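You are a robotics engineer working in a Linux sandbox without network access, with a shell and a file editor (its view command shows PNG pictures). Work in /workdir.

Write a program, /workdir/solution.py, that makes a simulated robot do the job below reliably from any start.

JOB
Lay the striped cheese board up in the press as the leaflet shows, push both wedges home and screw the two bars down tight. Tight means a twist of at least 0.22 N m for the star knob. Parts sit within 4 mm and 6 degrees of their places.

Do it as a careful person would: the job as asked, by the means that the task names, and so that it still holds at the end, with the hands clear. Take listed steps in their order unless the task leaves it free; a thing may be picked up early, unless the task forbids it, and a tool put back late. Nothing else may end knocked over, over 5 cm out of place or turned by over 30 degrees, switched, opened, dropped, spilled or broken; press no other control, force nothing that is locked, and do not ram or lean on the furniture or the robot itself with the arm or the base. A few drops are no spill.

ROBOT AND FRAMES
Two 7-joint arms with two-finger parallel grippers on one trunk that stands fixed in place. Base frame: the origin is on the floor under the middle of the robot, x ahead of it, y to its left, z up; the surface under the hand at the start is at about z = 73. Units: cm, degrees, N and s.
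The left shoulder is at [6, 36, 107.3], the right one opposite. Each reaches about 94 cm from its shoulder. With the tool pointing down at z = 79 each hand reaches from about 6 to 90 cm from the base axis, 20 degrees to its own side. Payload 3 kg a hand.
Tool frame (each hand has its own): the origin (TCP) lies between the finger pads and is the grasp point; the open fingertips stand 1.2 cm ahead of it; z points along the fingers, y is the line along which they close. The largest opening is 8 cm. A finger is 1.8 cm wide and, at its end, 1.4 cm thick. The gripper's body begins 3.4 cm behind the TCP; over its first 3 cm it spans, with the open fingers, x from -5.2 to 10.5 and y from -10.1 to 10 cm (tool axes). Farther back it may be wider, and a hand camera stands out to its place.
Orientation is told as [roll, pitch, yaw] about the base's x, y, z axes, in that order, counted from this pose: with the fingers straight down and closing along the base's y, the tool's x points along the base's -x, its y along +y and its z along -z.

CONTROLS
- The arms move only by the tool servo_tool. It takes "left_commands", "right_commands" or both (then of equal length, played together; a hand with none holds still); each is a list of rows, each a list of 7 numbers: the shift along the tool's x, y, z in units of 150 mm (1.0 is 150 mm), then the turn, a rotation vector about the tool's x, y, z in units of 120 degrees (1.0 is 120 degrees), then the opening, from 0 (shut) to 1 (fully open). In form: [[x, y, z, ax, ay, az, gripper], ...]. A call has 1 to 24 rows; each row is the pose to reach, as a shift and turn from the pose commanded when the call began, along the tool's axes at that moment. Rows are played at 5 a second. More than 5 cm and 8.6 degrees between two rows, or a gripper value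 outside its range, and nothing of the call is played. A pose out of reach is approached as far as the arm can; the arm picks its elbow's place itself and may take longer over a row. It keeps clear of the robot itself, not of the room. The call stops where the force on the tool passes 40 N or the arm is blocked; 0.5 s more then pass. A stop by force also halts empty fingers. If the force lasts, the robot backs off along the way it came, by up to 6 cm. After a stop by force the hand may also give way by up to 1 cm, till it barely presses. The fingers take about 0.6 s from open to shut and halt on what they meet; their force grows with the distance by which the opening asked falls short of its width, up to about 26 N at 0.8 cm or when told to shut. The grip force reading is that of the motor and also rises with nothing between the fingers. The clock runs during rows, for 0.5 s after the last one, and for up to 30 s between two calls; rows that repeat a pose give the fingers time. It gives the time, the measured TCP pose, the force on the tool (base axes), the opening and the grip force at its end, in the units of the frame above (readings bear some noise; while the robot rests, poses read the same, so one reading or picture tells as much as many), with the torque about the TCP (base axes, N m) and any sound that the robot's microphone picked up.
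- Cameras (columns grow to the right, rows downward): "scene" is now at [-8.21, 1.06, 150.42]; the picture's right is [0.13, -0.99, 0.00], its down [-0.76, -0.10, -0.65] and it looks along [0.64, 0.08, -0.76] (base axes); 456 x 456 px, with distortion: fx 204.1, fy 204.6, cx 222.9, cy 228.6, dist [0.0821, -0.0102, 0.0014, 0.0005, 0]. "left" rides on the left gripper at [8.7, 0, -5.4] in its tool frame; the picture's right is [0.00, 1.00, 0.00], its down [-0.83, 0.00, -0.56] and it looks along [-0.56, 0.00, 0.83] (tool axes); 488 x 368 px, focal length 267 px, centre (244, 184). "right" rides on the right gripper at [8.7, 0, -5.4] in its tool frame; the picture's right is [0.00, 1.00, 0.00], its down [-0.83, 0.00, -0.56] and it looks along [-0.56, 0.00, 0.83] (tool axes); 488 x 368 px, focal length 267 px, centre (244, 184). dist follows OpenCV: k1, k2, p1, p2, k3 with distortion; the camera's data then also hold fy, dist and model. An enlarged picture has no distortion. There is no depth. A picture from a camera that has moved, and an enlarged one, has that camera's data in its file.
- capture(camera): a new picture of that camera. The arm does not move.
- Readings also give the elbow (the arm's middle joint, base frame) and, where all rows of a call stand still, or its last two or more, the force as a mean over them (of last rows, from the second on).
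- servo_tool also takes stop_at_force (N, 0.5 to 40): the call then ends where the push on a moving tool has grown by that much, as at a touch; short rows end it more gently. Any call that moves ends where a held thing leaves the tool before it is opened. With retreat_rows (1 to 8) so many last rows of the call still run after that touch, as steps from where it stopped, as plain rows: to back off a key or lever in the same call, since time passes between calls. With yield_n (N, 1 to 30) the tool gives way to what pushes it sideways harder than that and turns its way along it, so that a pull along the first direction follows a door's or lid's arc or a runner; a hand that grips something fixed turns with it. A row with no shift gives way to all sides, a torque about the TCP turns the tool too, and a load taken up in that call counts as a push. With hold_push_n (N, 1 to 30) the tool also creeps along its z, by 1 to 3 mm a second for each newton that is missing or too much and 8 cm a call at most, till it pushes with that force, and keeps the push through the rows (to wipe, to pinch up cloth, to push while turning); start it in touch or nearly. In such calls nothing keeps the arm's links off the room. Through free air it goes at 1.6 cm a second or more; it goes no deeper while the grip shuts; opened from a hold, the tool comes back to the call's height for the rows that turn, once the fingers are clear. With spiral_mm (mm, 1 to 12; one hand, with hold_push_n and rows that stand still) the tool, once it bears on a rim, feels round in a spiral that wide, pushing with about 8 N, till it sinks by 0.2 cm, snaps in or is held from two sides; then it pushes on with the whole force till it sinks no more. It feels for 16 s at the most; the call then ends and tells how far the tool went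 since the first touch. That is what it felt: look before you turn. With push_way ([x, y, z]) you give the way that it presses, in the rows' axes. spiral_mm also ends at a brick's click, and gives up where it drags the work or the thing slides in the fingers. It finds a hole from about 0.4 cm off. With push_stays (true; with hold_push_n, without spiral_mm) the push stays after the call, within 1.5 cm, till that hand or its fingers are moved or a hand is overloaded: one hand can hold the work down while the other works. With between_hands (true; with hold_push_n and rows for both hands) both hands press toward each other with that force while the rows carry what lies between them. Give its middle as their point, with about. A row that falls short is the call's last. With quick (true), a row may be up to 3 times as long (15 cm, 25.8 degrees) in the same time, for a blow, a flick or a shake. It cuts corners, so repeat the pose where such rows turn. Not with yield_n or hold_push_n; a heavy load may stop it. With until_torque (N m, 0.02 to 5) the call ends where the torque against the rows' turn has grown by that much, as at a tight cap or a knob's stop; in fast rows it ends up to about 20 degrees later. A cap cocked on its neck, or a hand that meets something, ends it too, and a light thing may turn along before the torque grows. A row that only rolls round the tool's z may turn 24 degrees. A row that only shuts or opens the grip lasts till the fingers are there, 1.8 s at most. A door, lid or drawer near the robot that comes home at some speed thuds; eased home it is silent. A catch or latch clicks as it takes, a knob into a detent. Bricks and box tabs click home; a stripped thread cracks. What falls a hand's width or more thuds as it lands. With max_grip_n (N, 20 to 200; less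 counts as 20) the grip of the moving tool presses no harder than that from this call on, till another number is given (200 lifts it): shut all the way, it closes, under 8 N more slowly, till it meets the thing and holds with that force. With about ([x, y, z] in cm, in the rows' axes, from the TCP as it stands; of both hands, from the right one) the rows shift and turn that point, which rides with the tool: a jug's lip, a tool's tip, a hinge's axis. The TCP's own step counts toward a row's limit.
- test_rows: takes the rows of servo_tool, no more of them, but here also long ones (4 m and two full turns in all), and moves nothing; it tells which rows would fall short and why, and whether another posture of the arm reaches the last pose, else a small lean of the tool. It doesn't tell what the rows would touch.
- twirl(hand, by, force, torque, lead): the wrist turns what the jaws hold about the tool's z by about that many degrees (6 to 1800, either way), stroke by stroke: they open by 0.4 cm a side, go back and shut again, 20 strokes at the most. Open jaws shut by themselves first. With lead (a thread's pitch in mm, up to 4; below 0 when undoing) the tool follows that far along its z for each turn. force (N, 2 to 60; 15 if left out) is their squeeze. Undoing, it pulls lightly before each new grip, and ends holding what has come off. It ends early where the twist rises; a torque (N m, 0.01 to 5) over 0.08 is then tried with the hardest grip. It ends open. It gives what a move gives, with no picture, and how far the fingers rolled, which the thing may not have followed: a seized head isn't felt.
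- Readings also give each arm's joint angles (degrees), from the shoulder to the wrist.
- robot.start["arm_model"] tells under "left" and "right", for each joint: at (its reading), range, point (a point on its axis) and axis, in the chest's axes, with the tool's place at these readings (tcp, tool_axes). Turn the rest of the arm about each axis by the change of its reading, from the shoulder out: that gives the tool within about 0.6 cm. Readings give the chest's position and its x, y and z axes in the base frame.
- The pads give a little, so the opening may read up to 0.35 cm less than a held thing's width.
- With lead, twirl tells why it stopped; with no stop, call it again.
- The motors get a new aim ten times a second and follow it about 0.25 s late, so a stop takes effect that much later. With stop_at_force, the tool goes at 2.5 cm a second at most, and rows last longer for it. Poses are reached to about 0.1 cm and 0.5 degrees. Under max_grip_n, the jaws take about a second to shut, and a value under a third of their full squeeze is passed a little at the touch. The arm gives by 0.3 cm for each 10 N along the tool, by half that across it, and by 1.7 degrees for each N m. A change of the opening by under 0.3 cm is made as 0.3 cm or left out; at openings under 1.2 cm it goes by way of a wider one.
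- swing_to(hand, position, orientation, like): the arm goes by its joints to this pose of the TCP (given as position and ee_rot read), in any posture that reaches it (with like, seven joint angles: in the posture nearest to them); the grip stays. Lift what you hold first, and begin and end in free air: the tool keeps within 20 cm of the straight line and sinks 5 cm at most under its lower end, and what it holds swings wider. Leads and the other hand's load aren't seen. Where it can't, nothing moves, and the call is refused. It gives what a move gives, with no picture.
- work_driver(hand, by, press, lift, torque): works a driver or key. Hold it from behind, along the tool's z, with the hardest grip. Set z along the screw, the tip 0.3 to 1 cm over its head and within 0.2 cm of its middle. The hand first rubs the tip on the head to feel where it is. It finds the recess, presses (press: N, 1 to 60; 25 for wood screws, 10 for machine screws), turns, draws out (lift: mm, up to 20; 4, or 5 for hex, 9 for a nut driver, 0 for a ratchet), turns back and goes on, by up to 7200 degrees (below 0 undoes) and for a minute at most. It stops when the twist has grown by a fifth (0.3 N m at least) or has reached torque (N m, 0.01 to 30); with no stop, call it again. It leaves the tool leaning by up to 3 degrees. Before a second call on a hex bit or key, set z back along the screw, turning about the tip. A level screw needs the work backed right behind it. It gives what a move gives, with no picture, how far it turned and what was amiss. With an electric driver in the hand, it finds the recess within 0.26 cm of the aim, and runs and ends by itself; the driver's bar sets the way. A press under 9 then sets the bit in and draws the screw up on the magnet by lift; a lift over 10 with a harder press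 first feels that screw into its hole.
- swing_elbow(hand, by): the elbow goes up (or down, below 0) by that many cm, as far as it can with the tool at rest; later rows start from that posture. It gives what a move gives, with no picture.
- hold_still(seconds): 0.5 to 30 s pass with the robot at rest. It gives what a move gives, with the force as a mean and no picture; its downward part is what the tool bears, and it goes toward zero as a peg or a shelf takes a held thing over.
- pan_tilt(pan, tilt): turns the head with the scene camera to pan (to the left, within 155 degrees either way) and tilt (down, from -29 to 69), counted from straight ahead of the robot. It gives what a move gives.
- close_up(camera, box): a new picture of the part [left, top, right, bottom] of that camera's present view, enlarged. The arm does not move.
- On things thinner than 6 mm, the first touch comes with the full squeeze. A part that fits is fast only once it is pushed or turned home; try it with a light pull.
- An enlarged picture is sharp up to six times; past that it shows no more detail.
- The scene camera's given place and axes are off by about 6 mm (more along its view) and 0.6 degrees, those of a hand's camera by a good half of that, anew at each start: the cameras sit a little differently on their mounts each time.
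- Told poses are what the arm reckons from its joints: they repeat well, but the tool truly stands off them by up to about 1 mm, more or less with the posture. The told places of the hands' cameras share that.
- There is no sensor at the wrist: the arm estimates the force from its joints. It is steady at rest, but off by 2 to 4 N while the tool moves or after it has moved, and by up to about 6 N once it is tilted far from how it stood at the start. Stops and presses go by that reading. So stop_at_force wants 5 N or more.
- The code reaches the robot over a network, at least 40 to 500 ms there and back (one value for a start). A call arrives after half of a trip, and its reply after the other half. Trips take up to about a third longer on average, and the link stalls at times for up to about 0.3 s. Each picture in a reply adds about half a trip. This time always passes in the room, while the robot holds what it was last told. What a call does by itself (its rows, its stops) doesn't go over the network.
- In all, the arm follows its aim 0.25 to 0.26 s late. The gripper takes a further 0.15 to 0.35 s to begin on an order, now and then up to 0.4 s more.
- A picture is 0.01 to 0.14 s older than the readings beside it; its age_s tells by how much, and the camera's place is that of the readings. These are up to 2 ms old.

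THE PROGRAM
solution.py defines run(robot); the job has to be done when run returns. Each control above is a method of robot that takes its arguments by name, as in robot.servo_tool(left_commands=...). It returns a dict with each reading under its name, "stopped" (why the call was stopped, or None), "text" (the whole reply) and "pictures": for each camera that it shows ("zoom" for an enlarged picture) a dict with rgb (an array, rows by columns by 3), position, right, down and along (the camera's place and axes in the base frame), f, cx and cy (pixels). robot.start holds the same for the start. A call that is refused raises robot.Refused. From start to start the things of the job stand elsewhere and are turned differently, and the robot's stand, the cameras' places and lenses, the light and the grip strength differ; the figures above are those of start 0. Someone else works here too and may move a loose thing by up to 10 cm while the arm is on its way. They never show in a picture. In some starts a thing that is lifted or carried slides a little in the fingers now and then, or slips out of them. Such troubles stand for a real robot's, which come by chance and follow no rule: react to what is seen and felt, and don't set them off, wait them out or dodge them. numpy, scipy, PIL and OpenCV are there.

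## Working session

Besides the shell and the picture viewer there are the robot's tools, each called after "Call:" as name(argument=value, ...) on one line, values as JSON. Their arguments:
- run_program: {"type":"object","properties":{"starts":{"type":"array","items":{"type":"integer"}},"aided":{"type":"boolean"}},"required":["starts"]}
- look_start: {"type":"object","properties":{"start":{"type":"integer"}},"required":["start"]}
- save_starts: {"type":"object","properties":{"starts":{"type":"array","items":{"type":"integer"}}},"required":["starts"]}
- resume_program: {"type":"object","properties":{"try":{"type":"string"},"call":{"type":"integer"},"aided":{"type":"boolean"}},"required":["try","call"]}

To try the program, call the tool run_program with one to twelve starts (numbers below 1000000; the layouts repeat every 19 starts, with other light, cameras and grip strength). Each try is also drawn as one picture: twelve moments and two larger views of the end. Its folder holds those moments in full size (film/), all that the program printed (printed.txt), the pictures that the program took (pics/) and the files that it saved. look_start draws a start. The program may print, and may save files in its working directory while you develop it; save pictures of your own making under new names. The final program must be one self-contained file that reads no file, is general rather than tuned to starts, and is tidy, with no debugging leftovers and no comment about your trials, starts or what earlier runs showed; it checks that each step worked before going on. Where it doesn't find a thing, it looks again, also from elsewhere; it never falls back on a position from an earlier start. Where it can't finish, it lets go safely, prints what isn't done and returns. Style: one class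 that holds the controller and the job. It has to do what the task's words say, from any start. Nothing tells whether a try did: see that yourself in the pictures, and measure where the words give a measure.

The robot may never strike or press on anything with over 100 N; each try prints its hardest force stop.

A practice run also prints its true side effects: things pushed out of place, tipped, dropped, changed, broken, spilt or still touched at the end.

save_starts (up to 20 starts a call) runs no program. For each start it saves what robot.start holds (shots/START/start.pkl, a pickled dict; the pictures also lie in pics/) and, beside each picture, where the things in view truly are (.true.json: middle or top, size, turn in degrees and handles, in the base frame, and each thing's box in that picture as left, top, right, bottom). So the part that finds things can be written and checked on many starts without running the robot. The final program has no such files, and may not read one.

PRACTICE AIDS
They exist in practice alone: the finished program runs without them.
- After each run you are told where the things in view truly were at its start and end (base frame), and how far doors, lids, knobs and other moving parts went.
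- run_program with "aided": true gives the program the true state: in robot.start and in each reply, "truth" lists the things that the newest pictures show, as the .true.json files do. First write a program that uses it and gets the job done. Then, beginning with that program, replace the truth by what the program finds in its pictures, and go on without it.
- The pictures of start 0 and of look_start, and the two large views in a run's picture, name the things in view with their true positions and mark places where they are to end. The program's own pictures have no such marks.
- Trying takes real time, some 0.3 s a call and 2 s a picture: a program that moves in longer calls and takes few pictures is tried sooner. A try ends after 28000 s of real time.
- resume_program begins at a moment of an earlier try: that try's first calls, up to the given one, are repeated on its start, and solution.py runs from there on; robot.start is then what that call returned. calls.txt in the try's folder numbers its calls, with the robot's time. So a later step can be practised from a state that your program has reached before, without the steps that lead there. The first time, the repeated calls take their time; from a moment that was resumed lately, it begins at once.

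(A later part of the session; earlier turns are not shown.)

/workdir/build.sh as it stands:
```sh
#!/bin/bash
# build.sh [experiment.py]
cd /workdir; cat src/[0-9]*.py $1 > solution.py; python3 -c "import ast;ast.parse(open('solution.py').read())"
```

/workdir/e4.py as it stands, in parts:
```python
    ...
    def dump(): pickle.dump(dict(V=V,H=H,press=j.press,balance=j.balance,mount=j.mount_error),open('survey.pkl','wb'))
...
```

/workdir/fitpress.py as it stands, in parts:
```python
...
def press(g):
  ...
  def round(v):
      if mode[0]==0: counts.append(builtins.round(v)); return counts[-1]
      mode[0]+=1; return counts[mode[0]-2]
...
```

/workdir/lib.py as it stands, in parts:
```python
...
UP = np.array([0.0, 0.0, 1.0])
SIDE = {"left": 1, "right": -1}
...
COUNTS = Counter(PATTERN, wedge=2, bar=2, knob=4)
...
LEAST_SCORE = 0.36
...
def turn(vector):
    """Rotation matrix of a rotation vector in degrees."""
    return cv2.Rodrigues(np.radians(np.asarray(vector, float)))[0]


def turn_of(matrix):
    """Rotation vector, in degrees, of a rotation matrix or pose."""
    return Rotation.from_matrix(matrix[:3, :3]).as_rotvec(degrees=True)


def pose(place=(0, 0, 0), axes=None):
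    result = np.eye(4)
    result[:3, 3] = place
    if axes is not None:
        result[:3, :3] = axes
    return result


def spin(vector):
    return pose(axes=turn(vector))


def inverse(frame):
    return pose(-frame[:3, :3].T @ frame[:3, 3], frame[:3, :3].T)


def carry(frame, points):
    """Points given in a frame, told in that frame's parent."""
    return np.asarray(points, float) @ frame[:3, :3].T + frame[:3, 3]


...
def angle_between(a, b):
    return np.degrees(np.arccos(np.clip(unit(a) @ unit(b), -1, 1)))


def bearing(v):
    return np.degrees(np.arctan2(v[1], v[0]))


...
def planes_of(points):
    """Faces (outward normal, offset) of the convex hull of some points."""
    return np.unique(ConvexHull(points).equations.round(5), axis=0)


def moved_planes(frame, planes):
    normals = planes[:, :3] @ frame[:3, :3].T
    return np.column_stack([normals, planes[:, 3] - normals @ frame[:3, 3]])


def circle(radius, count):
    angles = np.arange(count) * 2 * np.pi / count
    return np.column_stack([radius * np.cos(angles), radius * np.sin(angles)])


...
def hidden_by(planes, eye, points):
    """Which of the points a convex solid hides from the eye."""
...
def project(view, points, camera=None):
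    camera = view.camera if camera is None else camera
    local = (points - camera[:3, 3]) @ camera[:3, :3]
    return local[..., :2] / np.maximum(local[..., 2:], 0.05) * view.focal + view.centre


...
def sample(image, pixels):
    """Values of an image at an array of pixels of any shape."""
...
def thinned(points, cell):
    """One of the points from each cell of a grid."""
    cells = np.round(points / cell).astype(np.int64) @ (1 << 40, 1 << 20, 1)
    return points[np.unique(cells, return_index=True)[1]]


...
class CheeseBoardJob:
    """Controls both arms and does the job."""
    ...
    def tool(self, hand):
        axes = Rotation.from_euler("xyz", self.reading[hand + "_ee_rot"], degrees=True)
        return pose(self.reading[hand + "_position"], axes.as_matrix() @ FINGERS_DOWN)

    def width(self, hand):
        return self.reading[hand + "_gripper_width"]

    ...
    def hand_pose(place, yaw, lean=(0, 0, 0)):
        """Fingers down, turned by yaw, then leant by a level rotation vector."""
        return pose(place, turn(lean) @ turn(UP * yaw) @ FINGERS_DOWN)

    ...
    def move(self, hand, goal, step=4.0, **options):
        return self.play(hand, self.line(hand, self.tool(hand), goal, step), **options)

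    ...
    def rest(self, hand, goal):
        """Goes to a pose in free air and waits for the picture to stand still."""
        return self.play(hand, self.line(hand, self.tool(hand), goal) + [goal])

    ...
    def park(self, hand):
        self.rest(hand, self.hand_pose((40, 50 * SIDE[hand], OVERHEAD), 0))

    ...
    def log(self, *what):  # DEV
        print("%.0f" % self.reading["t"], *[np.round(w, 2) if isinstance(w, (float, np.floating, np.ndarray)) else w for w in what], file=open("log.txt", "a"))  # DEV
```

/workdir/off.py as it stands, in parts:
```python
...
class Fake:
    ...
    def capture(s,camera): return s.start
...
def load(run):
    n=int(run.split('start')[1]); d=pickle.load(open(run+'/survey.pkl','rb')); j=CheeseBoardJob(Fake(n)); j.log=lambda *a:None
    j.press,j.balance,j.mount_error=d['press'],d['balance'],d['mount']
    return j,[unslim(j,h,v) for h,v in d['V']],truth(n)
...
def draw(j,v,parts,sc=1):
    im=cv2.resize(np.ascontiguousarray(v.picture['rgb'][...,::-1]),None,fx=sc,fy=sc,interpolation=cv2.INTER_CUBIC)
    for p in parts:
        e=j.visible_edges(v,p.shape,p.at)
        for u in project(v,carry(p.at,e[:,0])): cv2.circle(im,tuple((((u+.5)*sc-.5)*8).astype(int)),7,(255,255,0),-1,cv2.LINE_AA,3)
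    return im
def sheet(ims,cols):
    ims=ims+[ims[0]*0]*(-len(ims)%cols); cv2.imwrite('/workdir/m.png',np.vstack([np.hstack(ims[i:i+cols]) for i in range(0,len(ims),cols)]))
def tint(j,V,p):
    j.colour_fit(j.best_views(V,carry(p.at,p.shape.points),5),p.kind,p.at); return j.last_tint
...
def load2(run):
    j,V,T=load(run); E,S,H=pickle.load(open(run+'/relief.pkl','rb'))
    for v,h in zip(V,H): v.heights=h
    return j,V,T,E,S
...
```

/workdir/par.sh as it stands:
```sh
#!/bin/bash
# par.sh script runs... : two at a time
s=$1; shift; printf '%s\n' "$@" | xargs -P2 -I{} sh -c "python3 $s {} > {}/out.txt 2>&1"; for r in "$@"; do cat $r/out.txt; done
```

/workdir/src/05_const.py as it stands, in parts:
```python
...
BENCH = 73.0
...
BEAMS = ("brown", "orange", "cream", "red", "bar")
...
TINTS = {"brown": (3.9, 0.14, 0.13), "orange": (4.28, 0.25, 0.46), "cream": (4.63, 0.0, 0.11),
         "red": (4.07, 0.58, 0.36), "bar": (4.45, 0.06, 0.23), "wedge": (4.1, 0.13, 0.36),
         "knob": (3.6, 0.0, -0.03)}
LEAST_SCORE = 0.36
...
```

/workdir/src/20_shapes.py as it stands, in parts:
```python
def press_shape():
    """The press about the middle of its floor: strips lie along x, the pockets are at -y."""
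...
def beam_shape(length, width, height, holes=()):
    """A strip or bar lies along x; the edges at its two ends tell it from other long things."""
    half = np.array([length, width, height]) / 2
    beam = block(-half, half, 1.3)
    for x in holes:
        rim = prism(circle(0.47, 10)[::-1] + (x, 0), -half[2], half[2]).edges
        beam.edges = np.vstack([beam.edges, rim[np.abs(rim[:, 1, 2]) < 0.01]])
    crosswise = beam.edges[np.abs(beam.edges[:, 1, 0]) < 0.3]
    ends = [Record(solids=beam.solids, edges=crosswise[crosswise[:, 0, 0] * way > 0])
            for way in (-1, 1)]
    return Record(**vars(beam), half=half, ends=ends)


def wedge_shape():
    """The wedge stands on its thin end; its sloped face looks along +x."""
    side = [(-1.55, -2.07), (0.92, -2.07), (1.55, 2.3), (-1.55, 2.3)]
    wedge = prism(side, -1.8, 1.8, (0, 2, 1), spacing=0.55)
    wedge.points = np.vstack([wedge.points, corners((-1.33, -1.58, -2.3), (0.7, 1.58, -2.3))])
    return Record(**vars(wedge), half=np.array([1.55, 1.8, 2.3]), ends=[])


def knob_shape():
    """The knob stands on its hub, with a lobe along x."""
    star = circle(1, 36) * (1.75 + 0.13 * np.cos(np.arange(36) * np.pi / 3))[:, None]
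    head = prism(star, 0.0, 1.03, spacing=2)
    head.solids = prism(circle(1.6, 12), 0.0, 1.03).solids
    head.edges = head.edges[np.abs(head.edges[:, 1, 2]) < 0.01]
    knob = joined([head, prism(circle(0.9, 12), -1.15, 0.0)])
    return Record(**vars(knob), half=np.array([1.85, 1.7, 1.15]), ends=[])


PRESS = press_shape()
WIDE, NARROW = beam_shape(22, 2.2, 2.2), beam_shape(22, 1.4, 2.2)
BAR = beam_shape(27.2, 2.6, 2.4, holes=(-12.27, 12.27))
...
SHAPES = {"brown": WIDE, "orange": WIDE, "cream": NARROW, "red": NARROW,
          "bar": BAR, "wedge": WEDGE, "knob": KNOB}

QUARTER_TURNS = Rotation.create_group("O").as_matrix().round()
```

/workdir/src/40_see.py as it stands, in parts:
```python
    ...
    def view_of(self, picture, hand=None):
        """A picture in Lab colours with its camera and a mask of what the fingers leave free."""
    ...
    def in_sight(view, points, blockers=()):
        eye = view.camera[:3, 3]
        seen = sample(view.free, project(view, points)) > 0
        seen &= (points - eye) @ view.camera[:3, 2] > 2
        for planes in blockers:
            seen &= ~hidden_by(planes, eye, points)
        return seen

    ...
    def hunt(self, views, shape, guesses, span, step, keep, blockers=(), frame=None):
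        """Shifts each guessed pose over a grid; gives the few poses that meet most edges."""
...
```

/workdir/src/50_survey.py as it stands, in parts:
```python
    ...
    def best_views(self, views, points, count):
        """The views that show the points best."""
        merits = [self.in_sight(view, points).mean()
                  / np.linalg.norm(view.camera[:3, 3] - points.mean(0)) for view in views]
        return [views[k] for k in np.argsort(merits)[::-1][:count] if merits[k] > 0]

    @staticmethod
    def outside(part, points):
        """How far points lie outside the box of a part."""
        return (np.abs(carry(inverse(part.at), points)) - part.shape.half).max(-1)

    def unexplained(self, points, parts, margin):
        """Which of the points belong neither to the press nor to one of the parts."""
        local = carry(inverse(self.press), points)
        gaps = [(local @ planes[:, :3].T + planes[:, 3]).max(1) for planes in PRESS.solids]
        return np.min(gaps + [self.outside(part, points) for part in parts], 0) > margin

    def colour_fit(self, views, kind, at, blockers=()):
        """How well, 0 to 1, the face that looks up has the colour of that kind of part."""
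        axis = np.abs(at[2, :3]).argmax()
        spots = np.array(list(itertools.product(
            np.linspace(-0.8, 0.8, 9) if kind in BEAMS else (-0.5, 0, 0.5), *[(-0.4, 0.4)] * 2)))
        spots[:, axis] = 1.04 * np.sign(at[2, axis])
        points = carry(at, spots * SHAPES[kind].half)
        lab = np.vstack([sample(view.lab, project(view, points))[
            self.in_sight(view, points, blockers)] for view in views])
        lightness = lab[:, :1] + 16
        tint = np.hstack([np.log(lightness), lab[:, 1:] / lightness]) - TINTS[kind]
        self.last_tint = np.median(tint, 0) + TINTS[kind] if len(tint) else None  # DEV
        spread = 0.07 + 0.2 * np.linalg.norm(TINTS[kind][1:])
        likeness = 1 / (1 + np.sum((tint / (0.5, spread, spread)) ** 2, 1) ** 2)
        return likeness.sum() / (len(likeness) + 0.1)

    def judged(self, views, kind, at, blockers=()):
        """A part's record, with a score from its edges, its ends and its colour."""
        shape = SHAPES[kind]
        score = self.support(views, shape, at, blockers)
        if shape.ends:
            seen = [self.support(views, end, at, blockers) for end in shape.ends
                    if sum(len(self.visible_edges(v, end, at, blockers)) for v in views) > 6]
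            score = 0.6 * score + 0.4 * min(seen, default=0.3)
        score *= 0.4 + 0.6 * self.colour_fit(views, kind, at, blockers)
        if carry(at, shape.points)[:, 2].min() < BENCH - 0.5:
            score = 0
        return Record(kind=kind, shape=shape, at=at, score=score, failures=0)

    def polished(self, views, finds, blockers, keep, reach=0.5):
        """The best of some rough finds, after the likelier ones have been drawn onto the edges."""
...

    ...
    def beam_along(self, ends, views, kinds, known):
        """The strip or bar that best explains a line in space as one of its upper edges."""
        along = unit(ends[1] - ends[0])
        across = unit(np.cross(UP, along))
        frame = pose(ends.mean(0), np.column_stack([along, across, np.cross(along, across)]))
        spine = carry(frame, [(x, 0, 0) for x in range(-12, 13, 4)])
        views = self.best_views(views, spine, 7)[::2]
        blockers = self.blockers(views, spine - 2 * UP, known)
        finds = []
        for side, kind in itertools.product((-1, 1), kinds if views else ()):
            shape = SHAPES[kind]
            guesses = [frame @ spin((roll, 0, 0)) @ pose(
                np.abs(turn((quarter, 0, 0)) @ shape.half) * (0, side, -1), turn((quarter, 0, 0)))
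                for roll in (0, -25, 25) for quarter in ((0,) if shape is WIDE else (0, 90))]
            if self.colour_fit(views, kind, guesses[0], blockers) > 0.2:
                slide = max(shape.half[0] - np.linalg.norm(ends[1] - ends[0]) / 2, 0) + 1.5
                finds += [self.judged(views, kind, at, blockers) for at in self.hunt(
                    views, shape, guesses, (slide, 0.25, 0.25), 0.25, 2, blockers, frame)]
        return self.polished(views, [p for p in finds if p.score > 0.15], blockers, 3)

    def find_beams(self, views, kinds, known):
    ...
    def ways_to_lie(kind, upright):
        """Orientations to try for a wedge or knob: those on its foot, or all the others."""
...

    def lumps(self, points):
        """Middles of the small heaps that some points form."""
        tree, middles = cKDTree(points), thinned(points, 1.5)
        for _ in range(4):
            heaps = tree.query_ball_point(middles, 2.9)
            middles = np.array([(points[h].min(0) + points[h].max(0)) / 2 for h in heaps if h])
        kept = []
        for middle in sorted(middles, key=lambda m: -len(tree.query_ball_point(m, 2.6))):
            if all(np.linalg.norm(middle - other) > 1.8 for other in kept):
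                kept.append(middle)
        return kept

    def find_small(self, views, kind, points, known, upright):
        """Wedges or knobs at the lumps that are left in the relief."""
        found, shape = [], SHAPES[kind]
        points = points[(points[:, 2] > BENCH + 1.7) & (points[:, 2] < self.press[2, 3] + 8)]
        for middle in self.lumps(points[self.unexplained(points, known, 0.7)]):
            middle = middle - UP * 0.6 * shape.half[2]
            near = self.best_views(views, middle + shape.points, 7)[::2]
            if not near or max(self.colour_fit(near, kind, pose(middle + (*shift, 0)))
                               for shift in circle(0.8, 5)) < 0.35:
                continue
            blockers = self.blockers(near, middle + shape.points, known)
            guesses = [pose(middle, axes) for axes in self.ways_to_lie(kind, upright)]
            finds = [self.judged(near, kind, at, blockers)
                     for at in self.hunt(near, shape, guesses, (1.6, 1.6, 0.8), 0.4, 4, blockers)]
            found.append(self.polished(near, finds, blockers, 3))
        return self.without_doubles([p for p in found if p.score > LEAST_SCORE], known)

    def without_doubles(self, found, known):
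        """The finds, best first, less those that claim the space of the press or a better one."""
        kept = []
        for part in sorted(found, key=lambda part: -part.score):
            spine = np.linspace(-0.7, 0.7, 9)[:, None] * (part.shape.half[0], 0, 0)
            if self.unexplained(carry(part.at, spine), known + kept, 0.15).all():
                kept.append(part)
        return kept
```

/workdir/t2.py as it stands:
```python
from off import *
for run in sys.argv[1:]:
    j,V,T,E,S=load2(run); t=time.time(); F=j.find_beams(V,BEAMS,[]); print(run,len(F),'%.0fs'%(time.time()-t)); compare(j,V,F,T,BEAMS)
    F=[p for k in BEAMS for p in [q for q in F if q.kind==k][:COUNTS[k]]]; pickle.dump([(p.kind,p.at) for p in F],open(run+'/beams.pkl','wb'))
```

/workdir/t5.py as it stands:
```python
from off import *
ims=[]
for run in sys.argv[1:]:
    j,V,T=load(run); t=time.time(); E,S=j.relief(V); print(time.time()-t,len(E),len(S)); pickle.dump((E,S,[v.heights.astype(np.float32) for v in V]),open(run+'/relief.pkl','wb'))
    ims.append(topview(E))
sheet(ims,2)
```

```bash
cd /workdir && python3 - <<'EOF'
s=open('src/50_survey.py').read()
s=s.replace('''            spine = np.linspace(-0.7, 0.7, 9)[:, None] * (part.shape.half[0], 0, 0)
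            if self.unexplained(carry(part.at, spine), known + kept, 0.15).all():''','''            core = list(itertools.product(np.linspace(-0.6, 0.6, 9), *[(-0.6, 0.6)] * 2))
            if self.unexplained(carry(part.at, core * part.shape.half), known + kept, 0).all():''')
s=s.replace('''        return self.polished(views, [p for p in finds if p.score > 0.15], blockers, 3)
''','''        best = self.polished(views, [p for p in finds if p.score > 0.15], blockers, 3)
        return best and self.turned_right(views, best, blockers)
''')
s=s.replace('''            found.append(self.polished(near, finds, blockers, 3))''','''            found.append(self.turned_right(near, self.polished(near, finds, blockers, 3), blockers))''')
s=s.replace('''    @staticmethod
    def lines_in''','''    def turned_right(self, views, part, blockers):
        """Decides between the ways in which a part would look almost the same."""
        if part.score < 0.7 * LEAST_SCORE:
            return part
        finds = [self.judged(views, part.kind, part.at @ twin, blockers)
                 for twin in part.shape.look_alikes]
        return self.polished(views, finds, blockers, len(finds), 0.4)

    @staticmethod
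    def lines_in''')
open('src/50_survey.py','w').write(s)
s=open('src/20_shapes.py').read()
s=s.replace("half=half, ends=ends)","half=half, ends=ends, look_alikes=[pose(), spin((90, 0, 0))])")
s=s.replace('''    return Record(**vars(wedge), half=np.array([1.55, 1.8, 2.3]), ends=[])''','''    look_alikes = [spin((flip, 0, 0)) @ spin(UP * yaw) for flip in (0, 180)
                   for yaw in range(0, 360, 90)]
    return Record(**vars(wedge), half=np.array([1.55, 1.8, 2.3]), ends=[], look_alikes=[
        WEDGE_CORE @ twin @ inverse(WEDGE_CORE) for twin in look_alikes])''')
s=s.replace("half=np.array([1.85, 1.7, 1.15]), ends=[])","half=np.array([1.85, 1.7, 1.15]), ends=[],\n                  look_alikes=[pose(), pose(UP, turn((180, 0, 0)))])")
s=s.replace('''QUARTER_TURNS = Rotation.create_group("O").as_matrix().round()
''','').replace("PRESS = press_shape()\n","WEDGE_CORE = pose((-0.17, 0, 0), turn((0, 4.1, 0)))\nPRESS = press_shape()\n")
open('src/20_shapes.py','w').write(s)
EOF
cat > t9.py <<'EOF'
from off import *
for run in sys.argv[1:]:
    j,V,T,E,S=load2(run); t=time.time()
    B=[Record(kind=k,shape=SHAPES[k],at=a) for k,a in pickle.load(open(run+'/beams.pkl','rb'))]
    print(run,[(t['centre'],t['yaw'],t['tilt']) for t in T if t['kind'] in('wedge','knob')])
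    for kind in ('knob','wedge'):
      for up in (True,False):
        F=j.find_small(V,kind,E,B,up)
        for p in F: print('  ',kind,up,p.at[:3,3],'%.0f tilt %.0f  %.2f'%(bearing(p.at[:3,0]),angle_between(p.at[:3,2],UP),p.score),tint(j,V,p))
        B+=[p for p in F if p.score>.5]
        if sum(p.kind==kind for p in B)>=COUNTS[kind] or kind=='knob': break
    print('%.0fs'%(time.time()-t))
EOF
./par.sh t2.py runs/014* | grep -v "^   brown"; ./par.sh t9.py runs/014*
```

```text
runs/014_start19 14 61s
  EXTRA cream [101.88 -26.85  73.95] [-0.01  1.    0.01] 0.36 e=33.69
runs/014_start21 13 59s
  TILT bar [ 53.21 -33.71  75.41] [1.   0.   0.07] 0
runs/014_start28 15 73s
  TILT cream [46.42 36.   74.23] [-0.19 -0.02  0.98] 0
  TILT cream [ 68.8  -15.75  75.15] [-0.   -0.11  0.99] 0
  EXTRA cream [66.05 16.31 77.81] [-1.   -0.01  0.07] 0.38 e=12.58
  EXTRA cream [83.15 16.39 74.26] [ 0.01 -1.   -0.02] 0.37 e=18.98
runs/014_start32 18 67s
  TILT cream [46.14 18.43 73.65] [-0.99 -0.   -0.12] 90
  EXTRA cream [82.17 -5.48 75.98] [-0.02  1.    0.04] 0.44 e=24.50
  EXTRA bar [100.57  26.65  74.56] [ 0.02  1.   -0.02] 0.37 e=59.19
  EXTRA cream [86.42  7.16 81.45] [-0.02  1.    0.02] 0.36 e=35.18
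  EXTRA cream [83.12  6.39 74.58] [ 0.03 -1.   -0.07] 0.36 e=33.75
  EXTRA cream [88.17 -0.22 82.64] [ 0.01 -1.   -0.02] 0.36 e=33.07
runs/014_start33 13 40s
runs/014_start34 16 60s
  TILT bar [44.19  0.58 74.36] [-0.98 -0.09 -0.15] 90
  EXTRA bar [ 99.65 -29.8   74.82] [ 0.01 -1.   -0.01] 0.43 e=46.67
  EXTRA cream [ 59.5  -42.68  73.55] [ 1.   -0.   -0.02] 0.38 e=19.53
  EXTRA cream [87.98 11.24 82.3 ] [-0.04  1.    0.05] 0.36 e=36.91
runs/014_start19 [([87.6, -32.1, 76.5], -4.0, 0), ([84.3, -39.8, 76.2], 40.0, 28), ([87.6, 50.2, 75.3], -138.0, 0)]
   knob True [92.42 40.93 75.16] 20 tilt 2  0.64 [ 3.46  0.01 -0.07]
   knob True [87.51 50.22 75.37] 13 tilt 3  0.61 [ 3.41  0.02 -0.07]
   knob True [84.22 32.19 75.34] 1 tilt 1  0.60 [ 3.53  0.02 -0.07]
   knob True [ 59.29 -35.86  75.41] 27 tilt 2  0.58 [ 3.88  0.02 -0.07]
   wedge True [ 87.52 -31.93  76.59] -4 tilt 0  0.81 [4.2  0.1  0.32]
   wedge True [ 84.21 -39.66  76.35] 40 tilt 28  0.73 [4.25 0.11 0.35]
   wedge True [84.78 -3.17 78.25] -176 tilt 171  0.51 [4.12 0.12 0.3 ]
   wedge True [84.49 16.34 77.2 ] -177 tilt 1  0.44 [4.03 0.16 0.32]
17s
runs/014_start21 [([78.7, -53.0, 74.2], -96.0, 81), ([87.1, -42.7, 76.5], 108.0, 0), ([83.0, 39.2, 75.3], 72.0, 0)]
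   knob True [ 69.09 -46.63  75.48] -7 tilt 3  0.63 [ 3.75  0.02 -0.05]
   knob True [83.27 33.02 75.43] 10 tilt 1  0.42 [ 3.49  0.01 -0.14]
   knob True [82.94 39.32 75.47] 42 tilt 2  0.38 [ 3.47  0.02 -0.13]
   knob True [89.74 40.26 75.54] -7 tilt 5  0.36 [ 3.41  0.01 -0.13]
   wedge True [ 87.1  -42.62  76.57] 109 tilt 0  0.82 [4.12 0.13 0.35]
   wedge True [ 84.8  -13.48  78.75] 1 tilt 2  0.46 [4.   0.12 0.28]
   wedge True [85.06  6.75 77.32] -10 tilt 175  0.45 [4.01 0.14 0.3 ]
   wedge True [ 83.16 -68.99  75.5 ] -178 tilt 2  0.38 [4.13 0.09 0.26]
   wedge False [ 78.65 -52.82  74.29] -96 tilt 83  0.72 [4.19 0.12 0.35]
   wedge False [ 85.55 -13.22  77.75] 3 tilt 117  0.54 [4.02 0.18 0.34]
   wedge False [85.5   6.03 77.59] 162 tilt 103  0.51 [4.12 0.15 0.3 ]
65s
runs/014_start28 [([83.7, -23.4, 76.5], -78.0, 0), ([85.1, -31.2, 76.5], 168.0, 0), ([83.3, 49.3, 75.3], -45.0, 0)]
   knob True [93.08 42.47 75.4 ] 18 tilt 2  0.69 [ 3.55  0.01 -0.09]
   knob True [94.12 36.28 75.35] 1 tilt 3  0.65 [ 3.54  0.   -0.08]
   knob True [83.28 49.26 75.44] -14 tilt 3  0.62 [ 3.47  0.   -0.1 ]
   knob True [ 77.86 -35.84  75.06] 39 tilt 2  0.61 [ 3.81  0.02 -0.02]
   wedge True [ 83.71 -23.29  76.35] -78 tilt 1  0.75 [4.18 0.13 0.35]
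   wedge True [ 85.16 -31.1   76.27] 168 tilt 1  0.72 [4.27 0.12 0.36]
   wedge True [85.11 -3.1  77.45] 3 tilt 169  0.49 [4.09 0.16 0.35]
   wedge True [84.77 16.37 77.63] -14 tilt 177  0.47 [4.04 0.18 0.33]
   wedge True [ 83.06 -58.89  75.25] -180 tilt 8  0.40 [4.23 0.1  0.31]
   wedge True [91.17 56.91 78.22] 1 tilt 176  0.39 [4.05 0.11 0.28]
18s
runs/014_start32 [([82.7, -44.7, 76.5], -102.0, 0), ([86.1, -32.5, 76.5], -7.0, 0), ([88.3, 39.5, 75.3], -57.0, 0)]
   knob True [92.54 30.63 75.28] 25 tilt 3  0.80 [ 3.56  0.02 -0.04]
   knob True [89.53 23.62 75.29] 49 tilt 2  0.78 [ 3.59  0.02 -0.03]
   knob True [88.3  39.65 75.36] 33 tilt 3  0.75 [ 3.5   0.02 -0.05]
   knob True [ 53.52 -35.52  75.45] -11 tilt 4  0.61 [ 3.81  0.02 -0.01]
   knob True [ 67.95 -55.02  84.87] 2 tilt 5  0.37 [ 3.69 -0.01 -0.08]
   wedge True [ 85.96 -32.48  76.58] -7 tilt 0  0.83 [4.19 0.12 0.36]
   wedge True [ 82.64 -44.66  76.57] -102 tilt 0  0.80 [4.2  0.13 0.35]
   wedge True [84.6   6.55 76.69] -13 tilt 9  0.49 [4.19 0.16 0.35]
   wedge True [ 84.69 -13.84  78.27] -107 tilt 12  0.45 [3.99 0.15 0.32]
   wedge True [ 83.   -69.21  75.52] 180 tilt 5  0.44 [4.17 0.1  0.31]
   wedge True [99.36 46.47 77.51] 95 tilt 2  0.40 [4.06 0.15 0.31]
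   wedge True [91.22 47.19 78.  ] 0 tilt 174  0.39 [4.01 0.14 0.3 ]
   wedge True [ 67.14 -50.52  74.99] 180 tilt 5  0.36 [3.86 0.11 0.3 ]
19s
runs/014_start33 [([92.5, -21.8, 76.5], 93.0, 0), ([86.3, -30.3, 76.5], -136.0, 0), ([91.1, 47.5, 75.3], -8.0, 0)]
   knob True [ 43.88 -22.32  74.23] 51 tilt 2  0.72 [ 3.77  0.01 -0.04]
   knob True [84.23 32.25 75.42] 60 tilt 2  0.62 [ 3.45  0.01 -0.09]
   knob True [88.53 38.68 75.37] 20 tilt 3  0.60 [ 3.43  0.   -0.09]
   knob True [91.01 47.59 75.39] 23 tilt 3  0.57 [ 3.38 -0.   -0.1 ]
   wedge True [ 92.39 -21.75  76.56] 94 tilt 0  0.77 [4.01 0.14 0.35]
   wedge True [ 86.15 -30.23  76.58] -136 tilt 1  0.75 [4.13 0.12 0.34]
   wedge True [84.7  -3.54 78.06] 179 tilt 5  0.50 [4.06 0.13 0.31]
   wedge True [84.61 16.55 76.98] 167 tilt 171  0.50 [4.11 0.11 0.28]
   wedge True [ 83.16 -59.31  75.2 ] -180 tilt 0  0.42 [4.13 0.08 0.27]
13s
runs/014_start34 [([89.7, -30.6, 76.5], -99.0, 0), ([84.4, -41.8, 76.5], -140.0, 0), ([94.0, 32.9, 75.3], -147.0, 0)]
   knob True [93.92 32.85 75.28] 4 tilt 2  0.69 [ 3.51  0.01 -0.06]
   knob True [88.97 39.93 75.26] 49 tilt 2  0.67 [ 3.47  0.01 -0.07]
   knob True [89.6  25.85 75.35] 24 tilt 2  0.61 [ 3.45  0.01 -0.06]
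   wedge True [ 89.82 -30.6   76.39] -99 tilt 1  0.80 [4.1  0.15 0.38]
   wedge True [ 84.46 -41.82  76.61] -141 tilt 1  0.64 [4.21 0.12 0.38]
   wedge True [84.79  9.16 76.6 ] 62 tilt 14  0.52 [3.99 0.1  0.31]
   wedge True [85.17 -8.6  77.9 ] -1 tilt 5  0.50 [4.03 0.16 0.35]
   wedge True [ 82.79 -63.66  75.93] -180 tilt 9  0.41 [4.14 0.11 0.33]
   wedge True [90.55 51.63 77.68] 92 tilt 8  0.39 [4.07 0.1  0.29]
   wedge True [99.77 51.35 76.97] 95 tilt 2  0.38 [4.04 0.11 0.3 ]
16s
```

```bash
cd /workdir && python3 - <<'EOF'
s=open('src/50_survey.py').read()
i=s.index('    def colour_fit'); k=s.index('    def judged')
s=s[:i]+'''    def colour_likeness(self, views, kind, points, blockers=()):
        """How well, 0 to 1, each point has the colour of that kind of part; NaN if unseen."""
        total, count = 0, 0
        for view in views:
            lab = sample(view.lab, project(view, points))
            lightness = lab[:, :1] + 16
            tint = np.hstack([np.log(lightness), lab[:, 1:] / lightness]) - TINTS[kind]
            self.last_tint = np.median(tint, 0) + TINTS[kind]  # DEV
            spread = 0.08 + 0.18 * np.linalg.norm(TINTS[kind][1:])
            seen = self.in_sight(view, points, blockers)
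            total += seen / (1 + np.sum((tint / (0.5, spread, spread)) ** 2, 1) ** 2)
            count += seen
        return total / np.where(count, count, np.nan)

    def colour_fit(self, views, kind, at, blockers=()):
        """How well, 0 to 1, the face that looks up has the colour of that kind of part."""
        axis = np.abs(at[2, :3]).argmax()
        spots = np.array(list(itertools.product(
            np.linspace(-0.8, 0.8, 9) if kind in BEAMS else (-0.5, 0, 0.5), *[(-0.4, 0.4)] * 2)))
        spots[:, axis] = 1.04 * np.sign(at[2, axis])
        likeness = self.colour_likeness(views, kind, carry(at, spots * SHAPES[kind].half), blockers)
        return np.nansum(likeness) / (np.isfinite(likeness).sum() + 0.1)

'''+s[k:]
i=s.index('    def lumps'); k=s.index('    def without_doubles')
s=s[:i]+'''    def patches(self, views, kind, points):
        """Middles of the patches among some points that have the colour of a kind of part."""
        points = thinned(points[np.argsort(-points[:, 2])], (1, 1, 1000))
        weights, middles = np.nan_to_num(self.colour_likeness(views, kind, points)) ** 2, []
        heaps = cKDTree(points).query_ball_point(points, 2.2)
        for heap in sorted(heaps, key=lambda heap: -weights[heap].sum()):
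            if weights[heap].sum() < 1.5:
                break
            middle = np.average(points[heap], 0, weights[heap])
            if all(np.linalg.norm(middle - other) > 2.8 for other in middles):
                middles.append(middle)
        return middles[:16]

    def find_small(self, views, kind, surfaces, known, upright):
        """Wedges or knobs where the relief stands out and has their colour."""
        found, shape = [], SHAPES[kind]
        heights = surfaces[:, 2]
        points = surfaces[(heights > BENCH + 1.7) & (heights < self.press[2, 3] + 8)
                          & self.unexplained(surfaces, known, 1.0)]
        for middle in self.patches(views, kind, points) if len(points) else ():
            middle = middle - UP * 0.6 * shape.half[2]
            near = self.best_views(views, middle + shape.points, 7)[::2]
            blockers = self.blockers(near, middle + shape.points, known)
            guesses = [pose(middle, axes) for axes in self.ways_to_lie(kind, upright)]
            finds = [self.judged(near, kind, at, blockers)
                     for at in self.hunt(near, shape, guesses, (2, 2, 0.8), 0.4, 4, blockers)]
            found.append(self.turned_right(near, self.polished(near, finds, blockers, 3), blockers))
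        return self.without_doubles([p for p in found if p.score > LEAST_SCORE], known)

    def buried(self, part, points):
        """Whether a find lies under the relief, as one does that is only printed on a leaflet."""
        above = points[self.outside(part, points) > 0.7]
        solid = moved_planes(part.at, planes_of(part.shape.points))
        return hidden_by(solid, part.at[:3, 3] - 100 * UP, above).sum() > 12

'''+s[k:]
open('src/50_survey.py','w').write(s)
s=open('src/05_const.py').read()
s=s.replace('"wedge": (4.1, 0.13, 0.36)','"wedge": (4.17, 0.12, 0.35)').replace("(3.6, 0.0, -0.03)","(3.6, 0.015, -0.07)")
open('src/05_const.py','w').write(s)
s=open('t9.py').read()
s=s.replace("kind,E,B,up","kind,S,B,up").replace("for p in F: print","F=[p for p in F if not j.buried(p,E[j.unexplained(E,B,.8)])]\n        for p in F: print").replace(",tint(j,V,p))",")")
open('t9.py','w').write(s)
EOF
./par.sh t9.py runs/014* | cut -c1-70
```

```text
runs/014_start19 [([87.6, -32.1, 76.5], -4.0, 0), ([84.3, -39.8, 76.2]
   knob True [92.43 40.93 75.16] 20 tilt 2  0.71
   knob True [84.24 32.2  75.32] 61 tilt 2  0.67
   knob True [87.51 50.22 75.37] 13 tilt 3  0.67
   knob True [ 59.29 -35.86  75.42] 27 tilt 2  0.65
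   wedge True [ 87.52 -31.93  76.6 ] -4 tilt 0  0.82
   wedge True [ 84.21 -39.61  76.32] 41 tilt 24  0.65
9s
runs/014_start21 [([78.7, -53.0, 74.2], -96.0, 81), ([87.1, -42.7, 76.
   knob True [ 69.09 -46.61  75.51] -7 tilt 3  0.62
   knob True [83.27 33.02 75.43] 10 tilt 1  0.57
   knob True [82.88 39.3  75.57] -18 tilt 2  0.55
   knob True [89.73 40.26 75.55] -7 tilt 5  0.53
   knob True [ 69.66 -54.46  84.11] 18 tilt 5  0.39
   wedge True [ 87.07 -42.6   76.61] 109 tilt 0  0.82
   wedge True [ 82.87 -68.52  75.77] 179 tilt 8  0.44
   wedge False [ 78.65 -52.82  74.29] -96 tilt 83  0.72
   wedge False [ 46.09 -14.5   76.59] 180 tilt 62  0.45
   wedge False [ 83.19 -68.87  75.91] 1 tilt 72  0.42
38s
runs/014_start28 [([83.7, -23.4, 76.5], -78.0, 0), ([85.1, -31.2, 76.5
   knob True [93.08 42.47 75.4 ] 18 tilt 2  0.78
   knob True [94.12 36.28 75.35] 1 tilt 3  0.77
   knob True [83.28 49.26 75.44] -14 tilt 3  0.72
   knob True [ 77.86 -35.84  75.06] 39 tilt 2  0.58
   knob True [ 69.   -44.09  84.01] 34 tilt 12  0.36
   wedge True [ 83.71 -23.29  76.35] -78 tilt 1  0.76
   wedge True [ 85.17 -31.1   76.27] 168 tilt 1  0.74
   wedge True [99.2  56.39 77.75] 91 tilt 3  0.40
   wedge True [90.7  56.66 77.72] 92 tilt 9  0.39
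8s
runs/014_start32 [([82.7, -44.7, 76.5], -102.0, 0), ([86.1, -32.5, 76.
   knob True [92.54 30.62 75.28] 25 tilt 3  0.79
   knob True [89.53 23.62 75.29] 49 tilt 2  0.75
   knob True [88.3  39.65 75.36] 33 tilt 3  0.74
   knob True [ 53.43 -35.51  75.59] 48 tilt 7  0.56
   knob True [ 68.33 -54.54  83.7 ] 3 tilt 2  0.39
   wedge True [ 85.96 -32.48  76.58] -7 tilt 0  0.83
   wedge True [ 82.64 -44.66  76.57] -102 tilt 0  0.81
   wedge True [99.71 46.53 78.07] 96 tilt 14  0.40
8s
runs/014_start33 [([92.5, -21.8, 76.5], 93.0, 0), ([86.3, -30.3, 76.5]
   knob True [ 43.88 -22.32  74.23] -9 tilt 2  0.75
   knob True [88.53 38.68 75.37] 20 tilt 3  0.73
   knob True [91.01 47.59 75.39] 23 tilt 3  0.72
   knob True [84.24 32.26 75.38] 60 tilt 2  0.71
   knob True [ 85.56 -61.9   75.77] 5 tilt 10  0.37
   wedge True [ 92.39 -21.75  76.56] 94 tilt 0  0.76
   wedge True [ 86.15 -30.23  76.58] -136 tilt 1  0.74
9s
runs/014_start34 [([89.7, -30.6, 76.5], -99.0, 0), ([84.4, -41.8, 76.5
   knob True [93.92 32.85 75.28] 4 tilt 2  0.75
   knob True [88.96 39.93 75.26] 49 tilt 2  0.74
   knob True [89.59 25.84 75.38] 25 tilt 3  0.62
   knob True [ 69.07 -42.09  75.46] 21 tilt 4  0.45
   knob True [ 68.53 -48.95  84.64] 36 tilt 2  0.37
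   wedge True [ 89.82 -30.61  76.39] -99 tilt 1  0.80
   wedge True [ 84.5  -41.83  76.59] -140 tilt 1  0.66
   wedge True [99.51 51.31 77.4 ] 95 tilt 4  0.40
   wedge True [91.1  51.9  78.04] 1 tilt 175  0.38
9s
```

```bash
cd /workdir; cat > e5.py <<'EOF'

np.set_printoptions(precision=2,suppress=True,linewidth=200)
def run(robot):
    import pickle
    j=CheeseBoardJob(robot); P=[]
    for h in SIDE: j.park(h)
    j.opening['left']=3.2
    j.rest('right',j.hand_pose((50,-12,100),-90,(48,0,0)))
    for yaw in (0,-90,-180,70):
        j.rest('left',j.hand_pose((50,14,99),yaw)); P.append((j.tool('left'),j.width('left'),robot.close_up(camera='right',box=[100,0,388,217])['pictures']['zoom'],robot.capture(camera='right')['pictures']['right']))
    pickle.dump(P,open('hand.pkl','wb'))
    for h in SIDE: j.park(h)
    for a,b in (('left','right'),('right','left')):
      for off in (5.5,4.5):
        A=j.hand_pose((50+off,0,95),180,(-45*SIDE[a],0,0)); B=j.hand_pose((50-off,0,95),0,(-45*SIDE[b],0,0))
        j.move(a,A); j.move(b,B@pose((0,0,-8))); j.move(b,B,1.5)
        j.log(a,off,j.reading['stopped'],[((inverse(j.tool(h))@g)[:3,3],turn_of(inverse(j.tool(h))@g),j.reading[h+'_joint angles']) for h,g in ((a,A),(b,B))],j.reading['text'][:300])
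        robot.capture(camera='scene')
        j.move(b,B@pose((0,0,-12)))
      j.park(b); j.park(a)
EOF
./build.sh e5.py
```

```text
(no output)
```

Call:
run_program(starts=[32], aided=true)

```text
start 32: the program ran to its end; ended at 103 s after 48 calls; force stops 0; side effects: none; picture: runs/015_start32/film.png
truly, at the start (base frame, cm): brown hardwood strip middle [63.1, 16.9, 75.3], turned -80.0 degrees; cream hardwood strip middle [68.8, -30.6, 75.3], turned -89.0 degrees; red hardwood strip middle [69.1, 23.0, 75.3], turned -90.0 degrees; cream hardwood strip middle [46.0, 18.3, 73.7], turned 89.0 degrees; orange hardwood strip middle [68.8, -21.4, 75.3], turned -89.0 degrees; brown hardwood strip middle [69.1, -35.2, 75.3], turned -90.0 degrees; orange hardwood strip middle [68.5, 32.2, 75.3], turned -91.0 degrees; cream hardwood strip middle [68.8, -26.0, 75.3], turned -89.0 degrees; red hardwood strip middle [69.1, -39.8, 75.3], turned -90.0 degrees; cream hardwood strip middle [68.5, 36.8, 75.3], turned -91.0 degrees; brown hardwood strip middle [70.3, 26.7, 75.3], turned 93.0 degrees; oak wedge middle [82.7, -44.7, 76.5], turned -102.0 degrees; oak wedge middle [86.0, -32.5, 76.5], turned -7.0 degrees; clamping bar middle [43.1, 12.5, 74.2], turned -89.0 degrees; clamping bar middle [46.0, -23.1, 74.2], turned 91.0 degrees; star knob middle [88.3, 39.5, 75.3], turned -57.0 degrees
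truly, at the end (base frame, cm): brown hardwood strip middle [63.1, 16.9, 75.3], turned -80.0 degrees; cream hardwood strip middle [68.8, -30.6, 75.3], turned -89.0 degrees; red hardwood strip middle [69.1, 23.0, 75.3], turned -90.0 degrees; cream hardwood strip middle [46.0, 18.3, 73.7], turned 89.0 degrees; orange hardwood strip middle [68.8, -21.4, 75.3], turned -89.0 degrees; brown hardwood strip middle [69.1, -35.2, 75.3], turned -90.0 degrees; orange hardwood strip middle [68.5, 32.2, 75.3], turned -91.0 degrees; cream hardwood strip middle [68.8, -26.0, 75.3], turned -89.0 degrees; red hardwood strip middle [69.1, -39.8, 75.3], turned -90.0 degrees; cream hardwood strip middle [68.5, 36.8, 75.3], turned -91.0 degrees; brown hardwood strip middle [70.3, 26.7, 75.3], turned 93.0 degrees; oak wedge middle [82.7, -44.7, 76.5], turned -102.0 degrees; oak wedge middle [86.0, -32.5, 76.5], turned -7.0 degrees; clamping bar middle [43.1, 12.5, 74.2], turned -89.0 degrees; clamping bar middle [46.0, -23.1, 74.2], turned 91.0 degrees; star knob middle [88.3, 39.5, 75.3], turned -57.0 degrees
```

```bash
cd /workdir && cut -c1-420 runs/015*/log.txt | grep -v -E "^(left|right)_"; cat > t7.py <<'EOF'
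from off import *
P=pickle.load(open(glob.glob('runs/015*/hand.pkl')[0],'rb'))
sheet([np.ascontiguousarray(p[3]['rgb'][...,::-1]) for p in P],4)
EOF
python3 t7.py
```

```text
51 left 5.5 None [(array([-0.01,  0.  , -0.01]), array([0.2 , 0.07, 0.07]), [144.7, -37.4, -111.0, 128.1, 21.6, 17.5, -177.0]), (array([ 0.07, -0.1 , -0.03]), array([-0.1 ,  0.07, -0.35]), [37.6, 2.9, 0.9, 139.7, 81.7, 33.8, -31.3])] t: 50.9
57 left 4.5 None [(array([ 0.01, -0.05,  0.05]), array([-0.4 , -0.28, -0.28]), [143.6, -36.5, -109.5, 130.1, 21.7, 16.3, -176.6]), (array([ 0.08, -0.01, -0.02]), array([0.1 , 0.07, 0.07]), [36.5, 4.0, 1.1, 138.3, 80.9, 34.5, -31.7])] t: 57.0
83 right 5.5 None [(array([ 0.02,  0.04, -0.  ]), array([-0.2 ,  0.21,  0.07]), [50.8, 16.7, -22.2, 122.2, 76.2, 45.5, -208.4]), (array([-0.04,  0.13, -0.06]), array([-0.  , -0.21,  0.35]), [58.5, 3.0, -20.1, 139.7, 82.2, 35.1, -31.4])] t: 83.0
90 right 4.5 None [(array([ 0.04, -0.01,  0.06]), array([0.3 , 0.07, 0.07]), [51.3, 15.3, -21.8, 124.0, 76.0, 44.1, -208.3]), (array([-0.06, -0.01, -0.  ]), array([-0.1 , -0.35,  0.21]), [60.4, 4.3, -23.3, 138.3, 81.6, 36.5, -31.5])] t: 90.4
```

View /workdir/m.png

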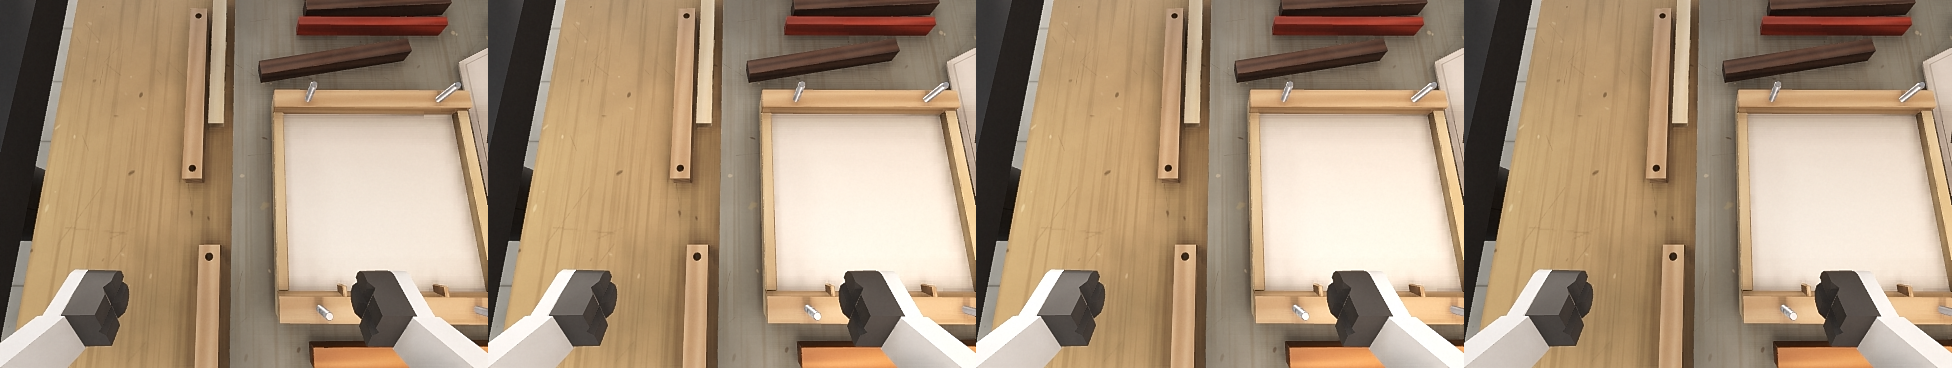

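```bash
cd /workdir; python3 - <<'EOF'
s=open('e5.py').read()
s=s.replace("(50,-12,100),-90,(48,0,0)","(50,-9,103),90,(42,0,0)")
s=s[:s.index("    for h in SIDE: j.park(h)\n    for a,b")]
open('e6.py','w').write(s)
EOF
./build.sh e6.py
```

```text
(no output)
```

Call:
run_program(starts=[32], aided=true)

```text
start 32: the program ran to its end; ended at 31 s after 18 calls; force stops 0; side effects: none; picture: runs/016_start32/film.png
truly, at the start (base frame, cm): brown hardwood strip middle [63.1, 16.9, 75.3], turned -80.0 degrees; cream hardwood strip middle [68.8, -30.6, 75.3], turned -89.0 degrees; red hardwood strip middle [69.1, 23.0, 75.3], turned -90.0 degrees; cream hardwood strip middle [46.0, 18.3, 73.7], turned 89.0 degrees; orange hardwood strip middle [68.8, -21.4, 75.3], turned -89.0 degrees; brown hardwood strip middle [69.1, -35.2, 75.3], turned -90.0 degrees; orange hardwood strip middle [68.5, 32.2, 75.3], turned -91.0 degrees; cream hardwood strip middle [68.8, -26.0, 75.3], turned -89.0 degrees; red hardwood strip middle [69.1, -39.8, 75.3], turned -90.0 degrees; cream hardwood strip middle [68.5, 36.8, 75.3], turned -91.0 degrees; brown hardwood strip middle [70.3, 26.7, 75.3], turned 93.0 degrees; oak wedge middle [82.7, -44.7, 76.5], turned -102.0 degrees; oak wedge middle [86.0, -32.5, 76.5], turned -7.0 degrees; clamping bar middle [43.1, 12.5, 74.2], turned -89.0 degrees; clamping bar middle [46.0, -23.1, 74.2], turned 91.0 degrees; star knob middle [88.3, 39.5, 75.3], turned -57.0 degrees
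truly, at the end (base frame, cm): brown hardwood strip middle [63.1, 16.9, 75.3], turned -80.0 degrees; cream hardwood strip middle [68.8, -30.6, 75.3], turned -89.0 degrees; red hardwood strip middle [69.1, 23.0, 75.3], turned -90.0 degrees; cream hardwood strip middle [46.0, 18.3, 73.7], turned 89.0 degrees; orange hardwood strip middle [68.8, -21.4, 75.3], turned -89.0 degrees; brown hardwood strip middle [69.1, -35.2, 75.3], turned -90.0 degrees; orange hardwood strip middle [68.5, 32.2, 75.3], turned -91.0 degrees; cream hardwood strip middle [68.8, -26.0, 75.3], turned -89.0 degrees; red hardwood strip middle [69.1, -39.8, 75.3], turned -90.0 degrees; cream hardwood strip middle [68.5, 36.8, 75.3], turned -91.0 degrees; brown hardwood strip middle [70.3, 26.7, 75.3], turned 93.0 degrees; oak wedge middle [82.7, -44.7, 76.5], turned -102.0 degrees; oak wedge middle [86.0, -32.5, 76.5], turned -7.0 degrees; clamping bar middle [43.1, 12.5, 74.2], turned -89.0 degrees; clamping bar middle [46.0, -23.1, 74.2], turned 91.0 degrees; star knob middle [88.3, 39.5, 75.3], turned -57.0 degrees
```

```bash
cd /workdir && cat > t7.py <<'EOF'
from off import *
P=pickle.load(open(glob.glob('runs/016*/hand.pkl')[0],'rb')); j,V,T=load('runs/014_start32'); ims=[]
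for tool,w,z,c in P:
    v=j.view_of(c,'right'); im=draw(j,v,[],2); pad=w/2
    side=abs(tool[1,1])>.7
    for a in range(-12,13):
      for b in range(-14,3):
        u=project(v,carry(tool,(a,0,b) if side else (0,a,b))); cv2.circle(im,tuple((u*2+.5).astype(int)),2 if a%5==0 and b%5==0 else 1,(0,0,255),-1)
    ims.append(im[:600])
sheet(ims,2)
EOF
python3 t7.py
```

```text
(no output)
```

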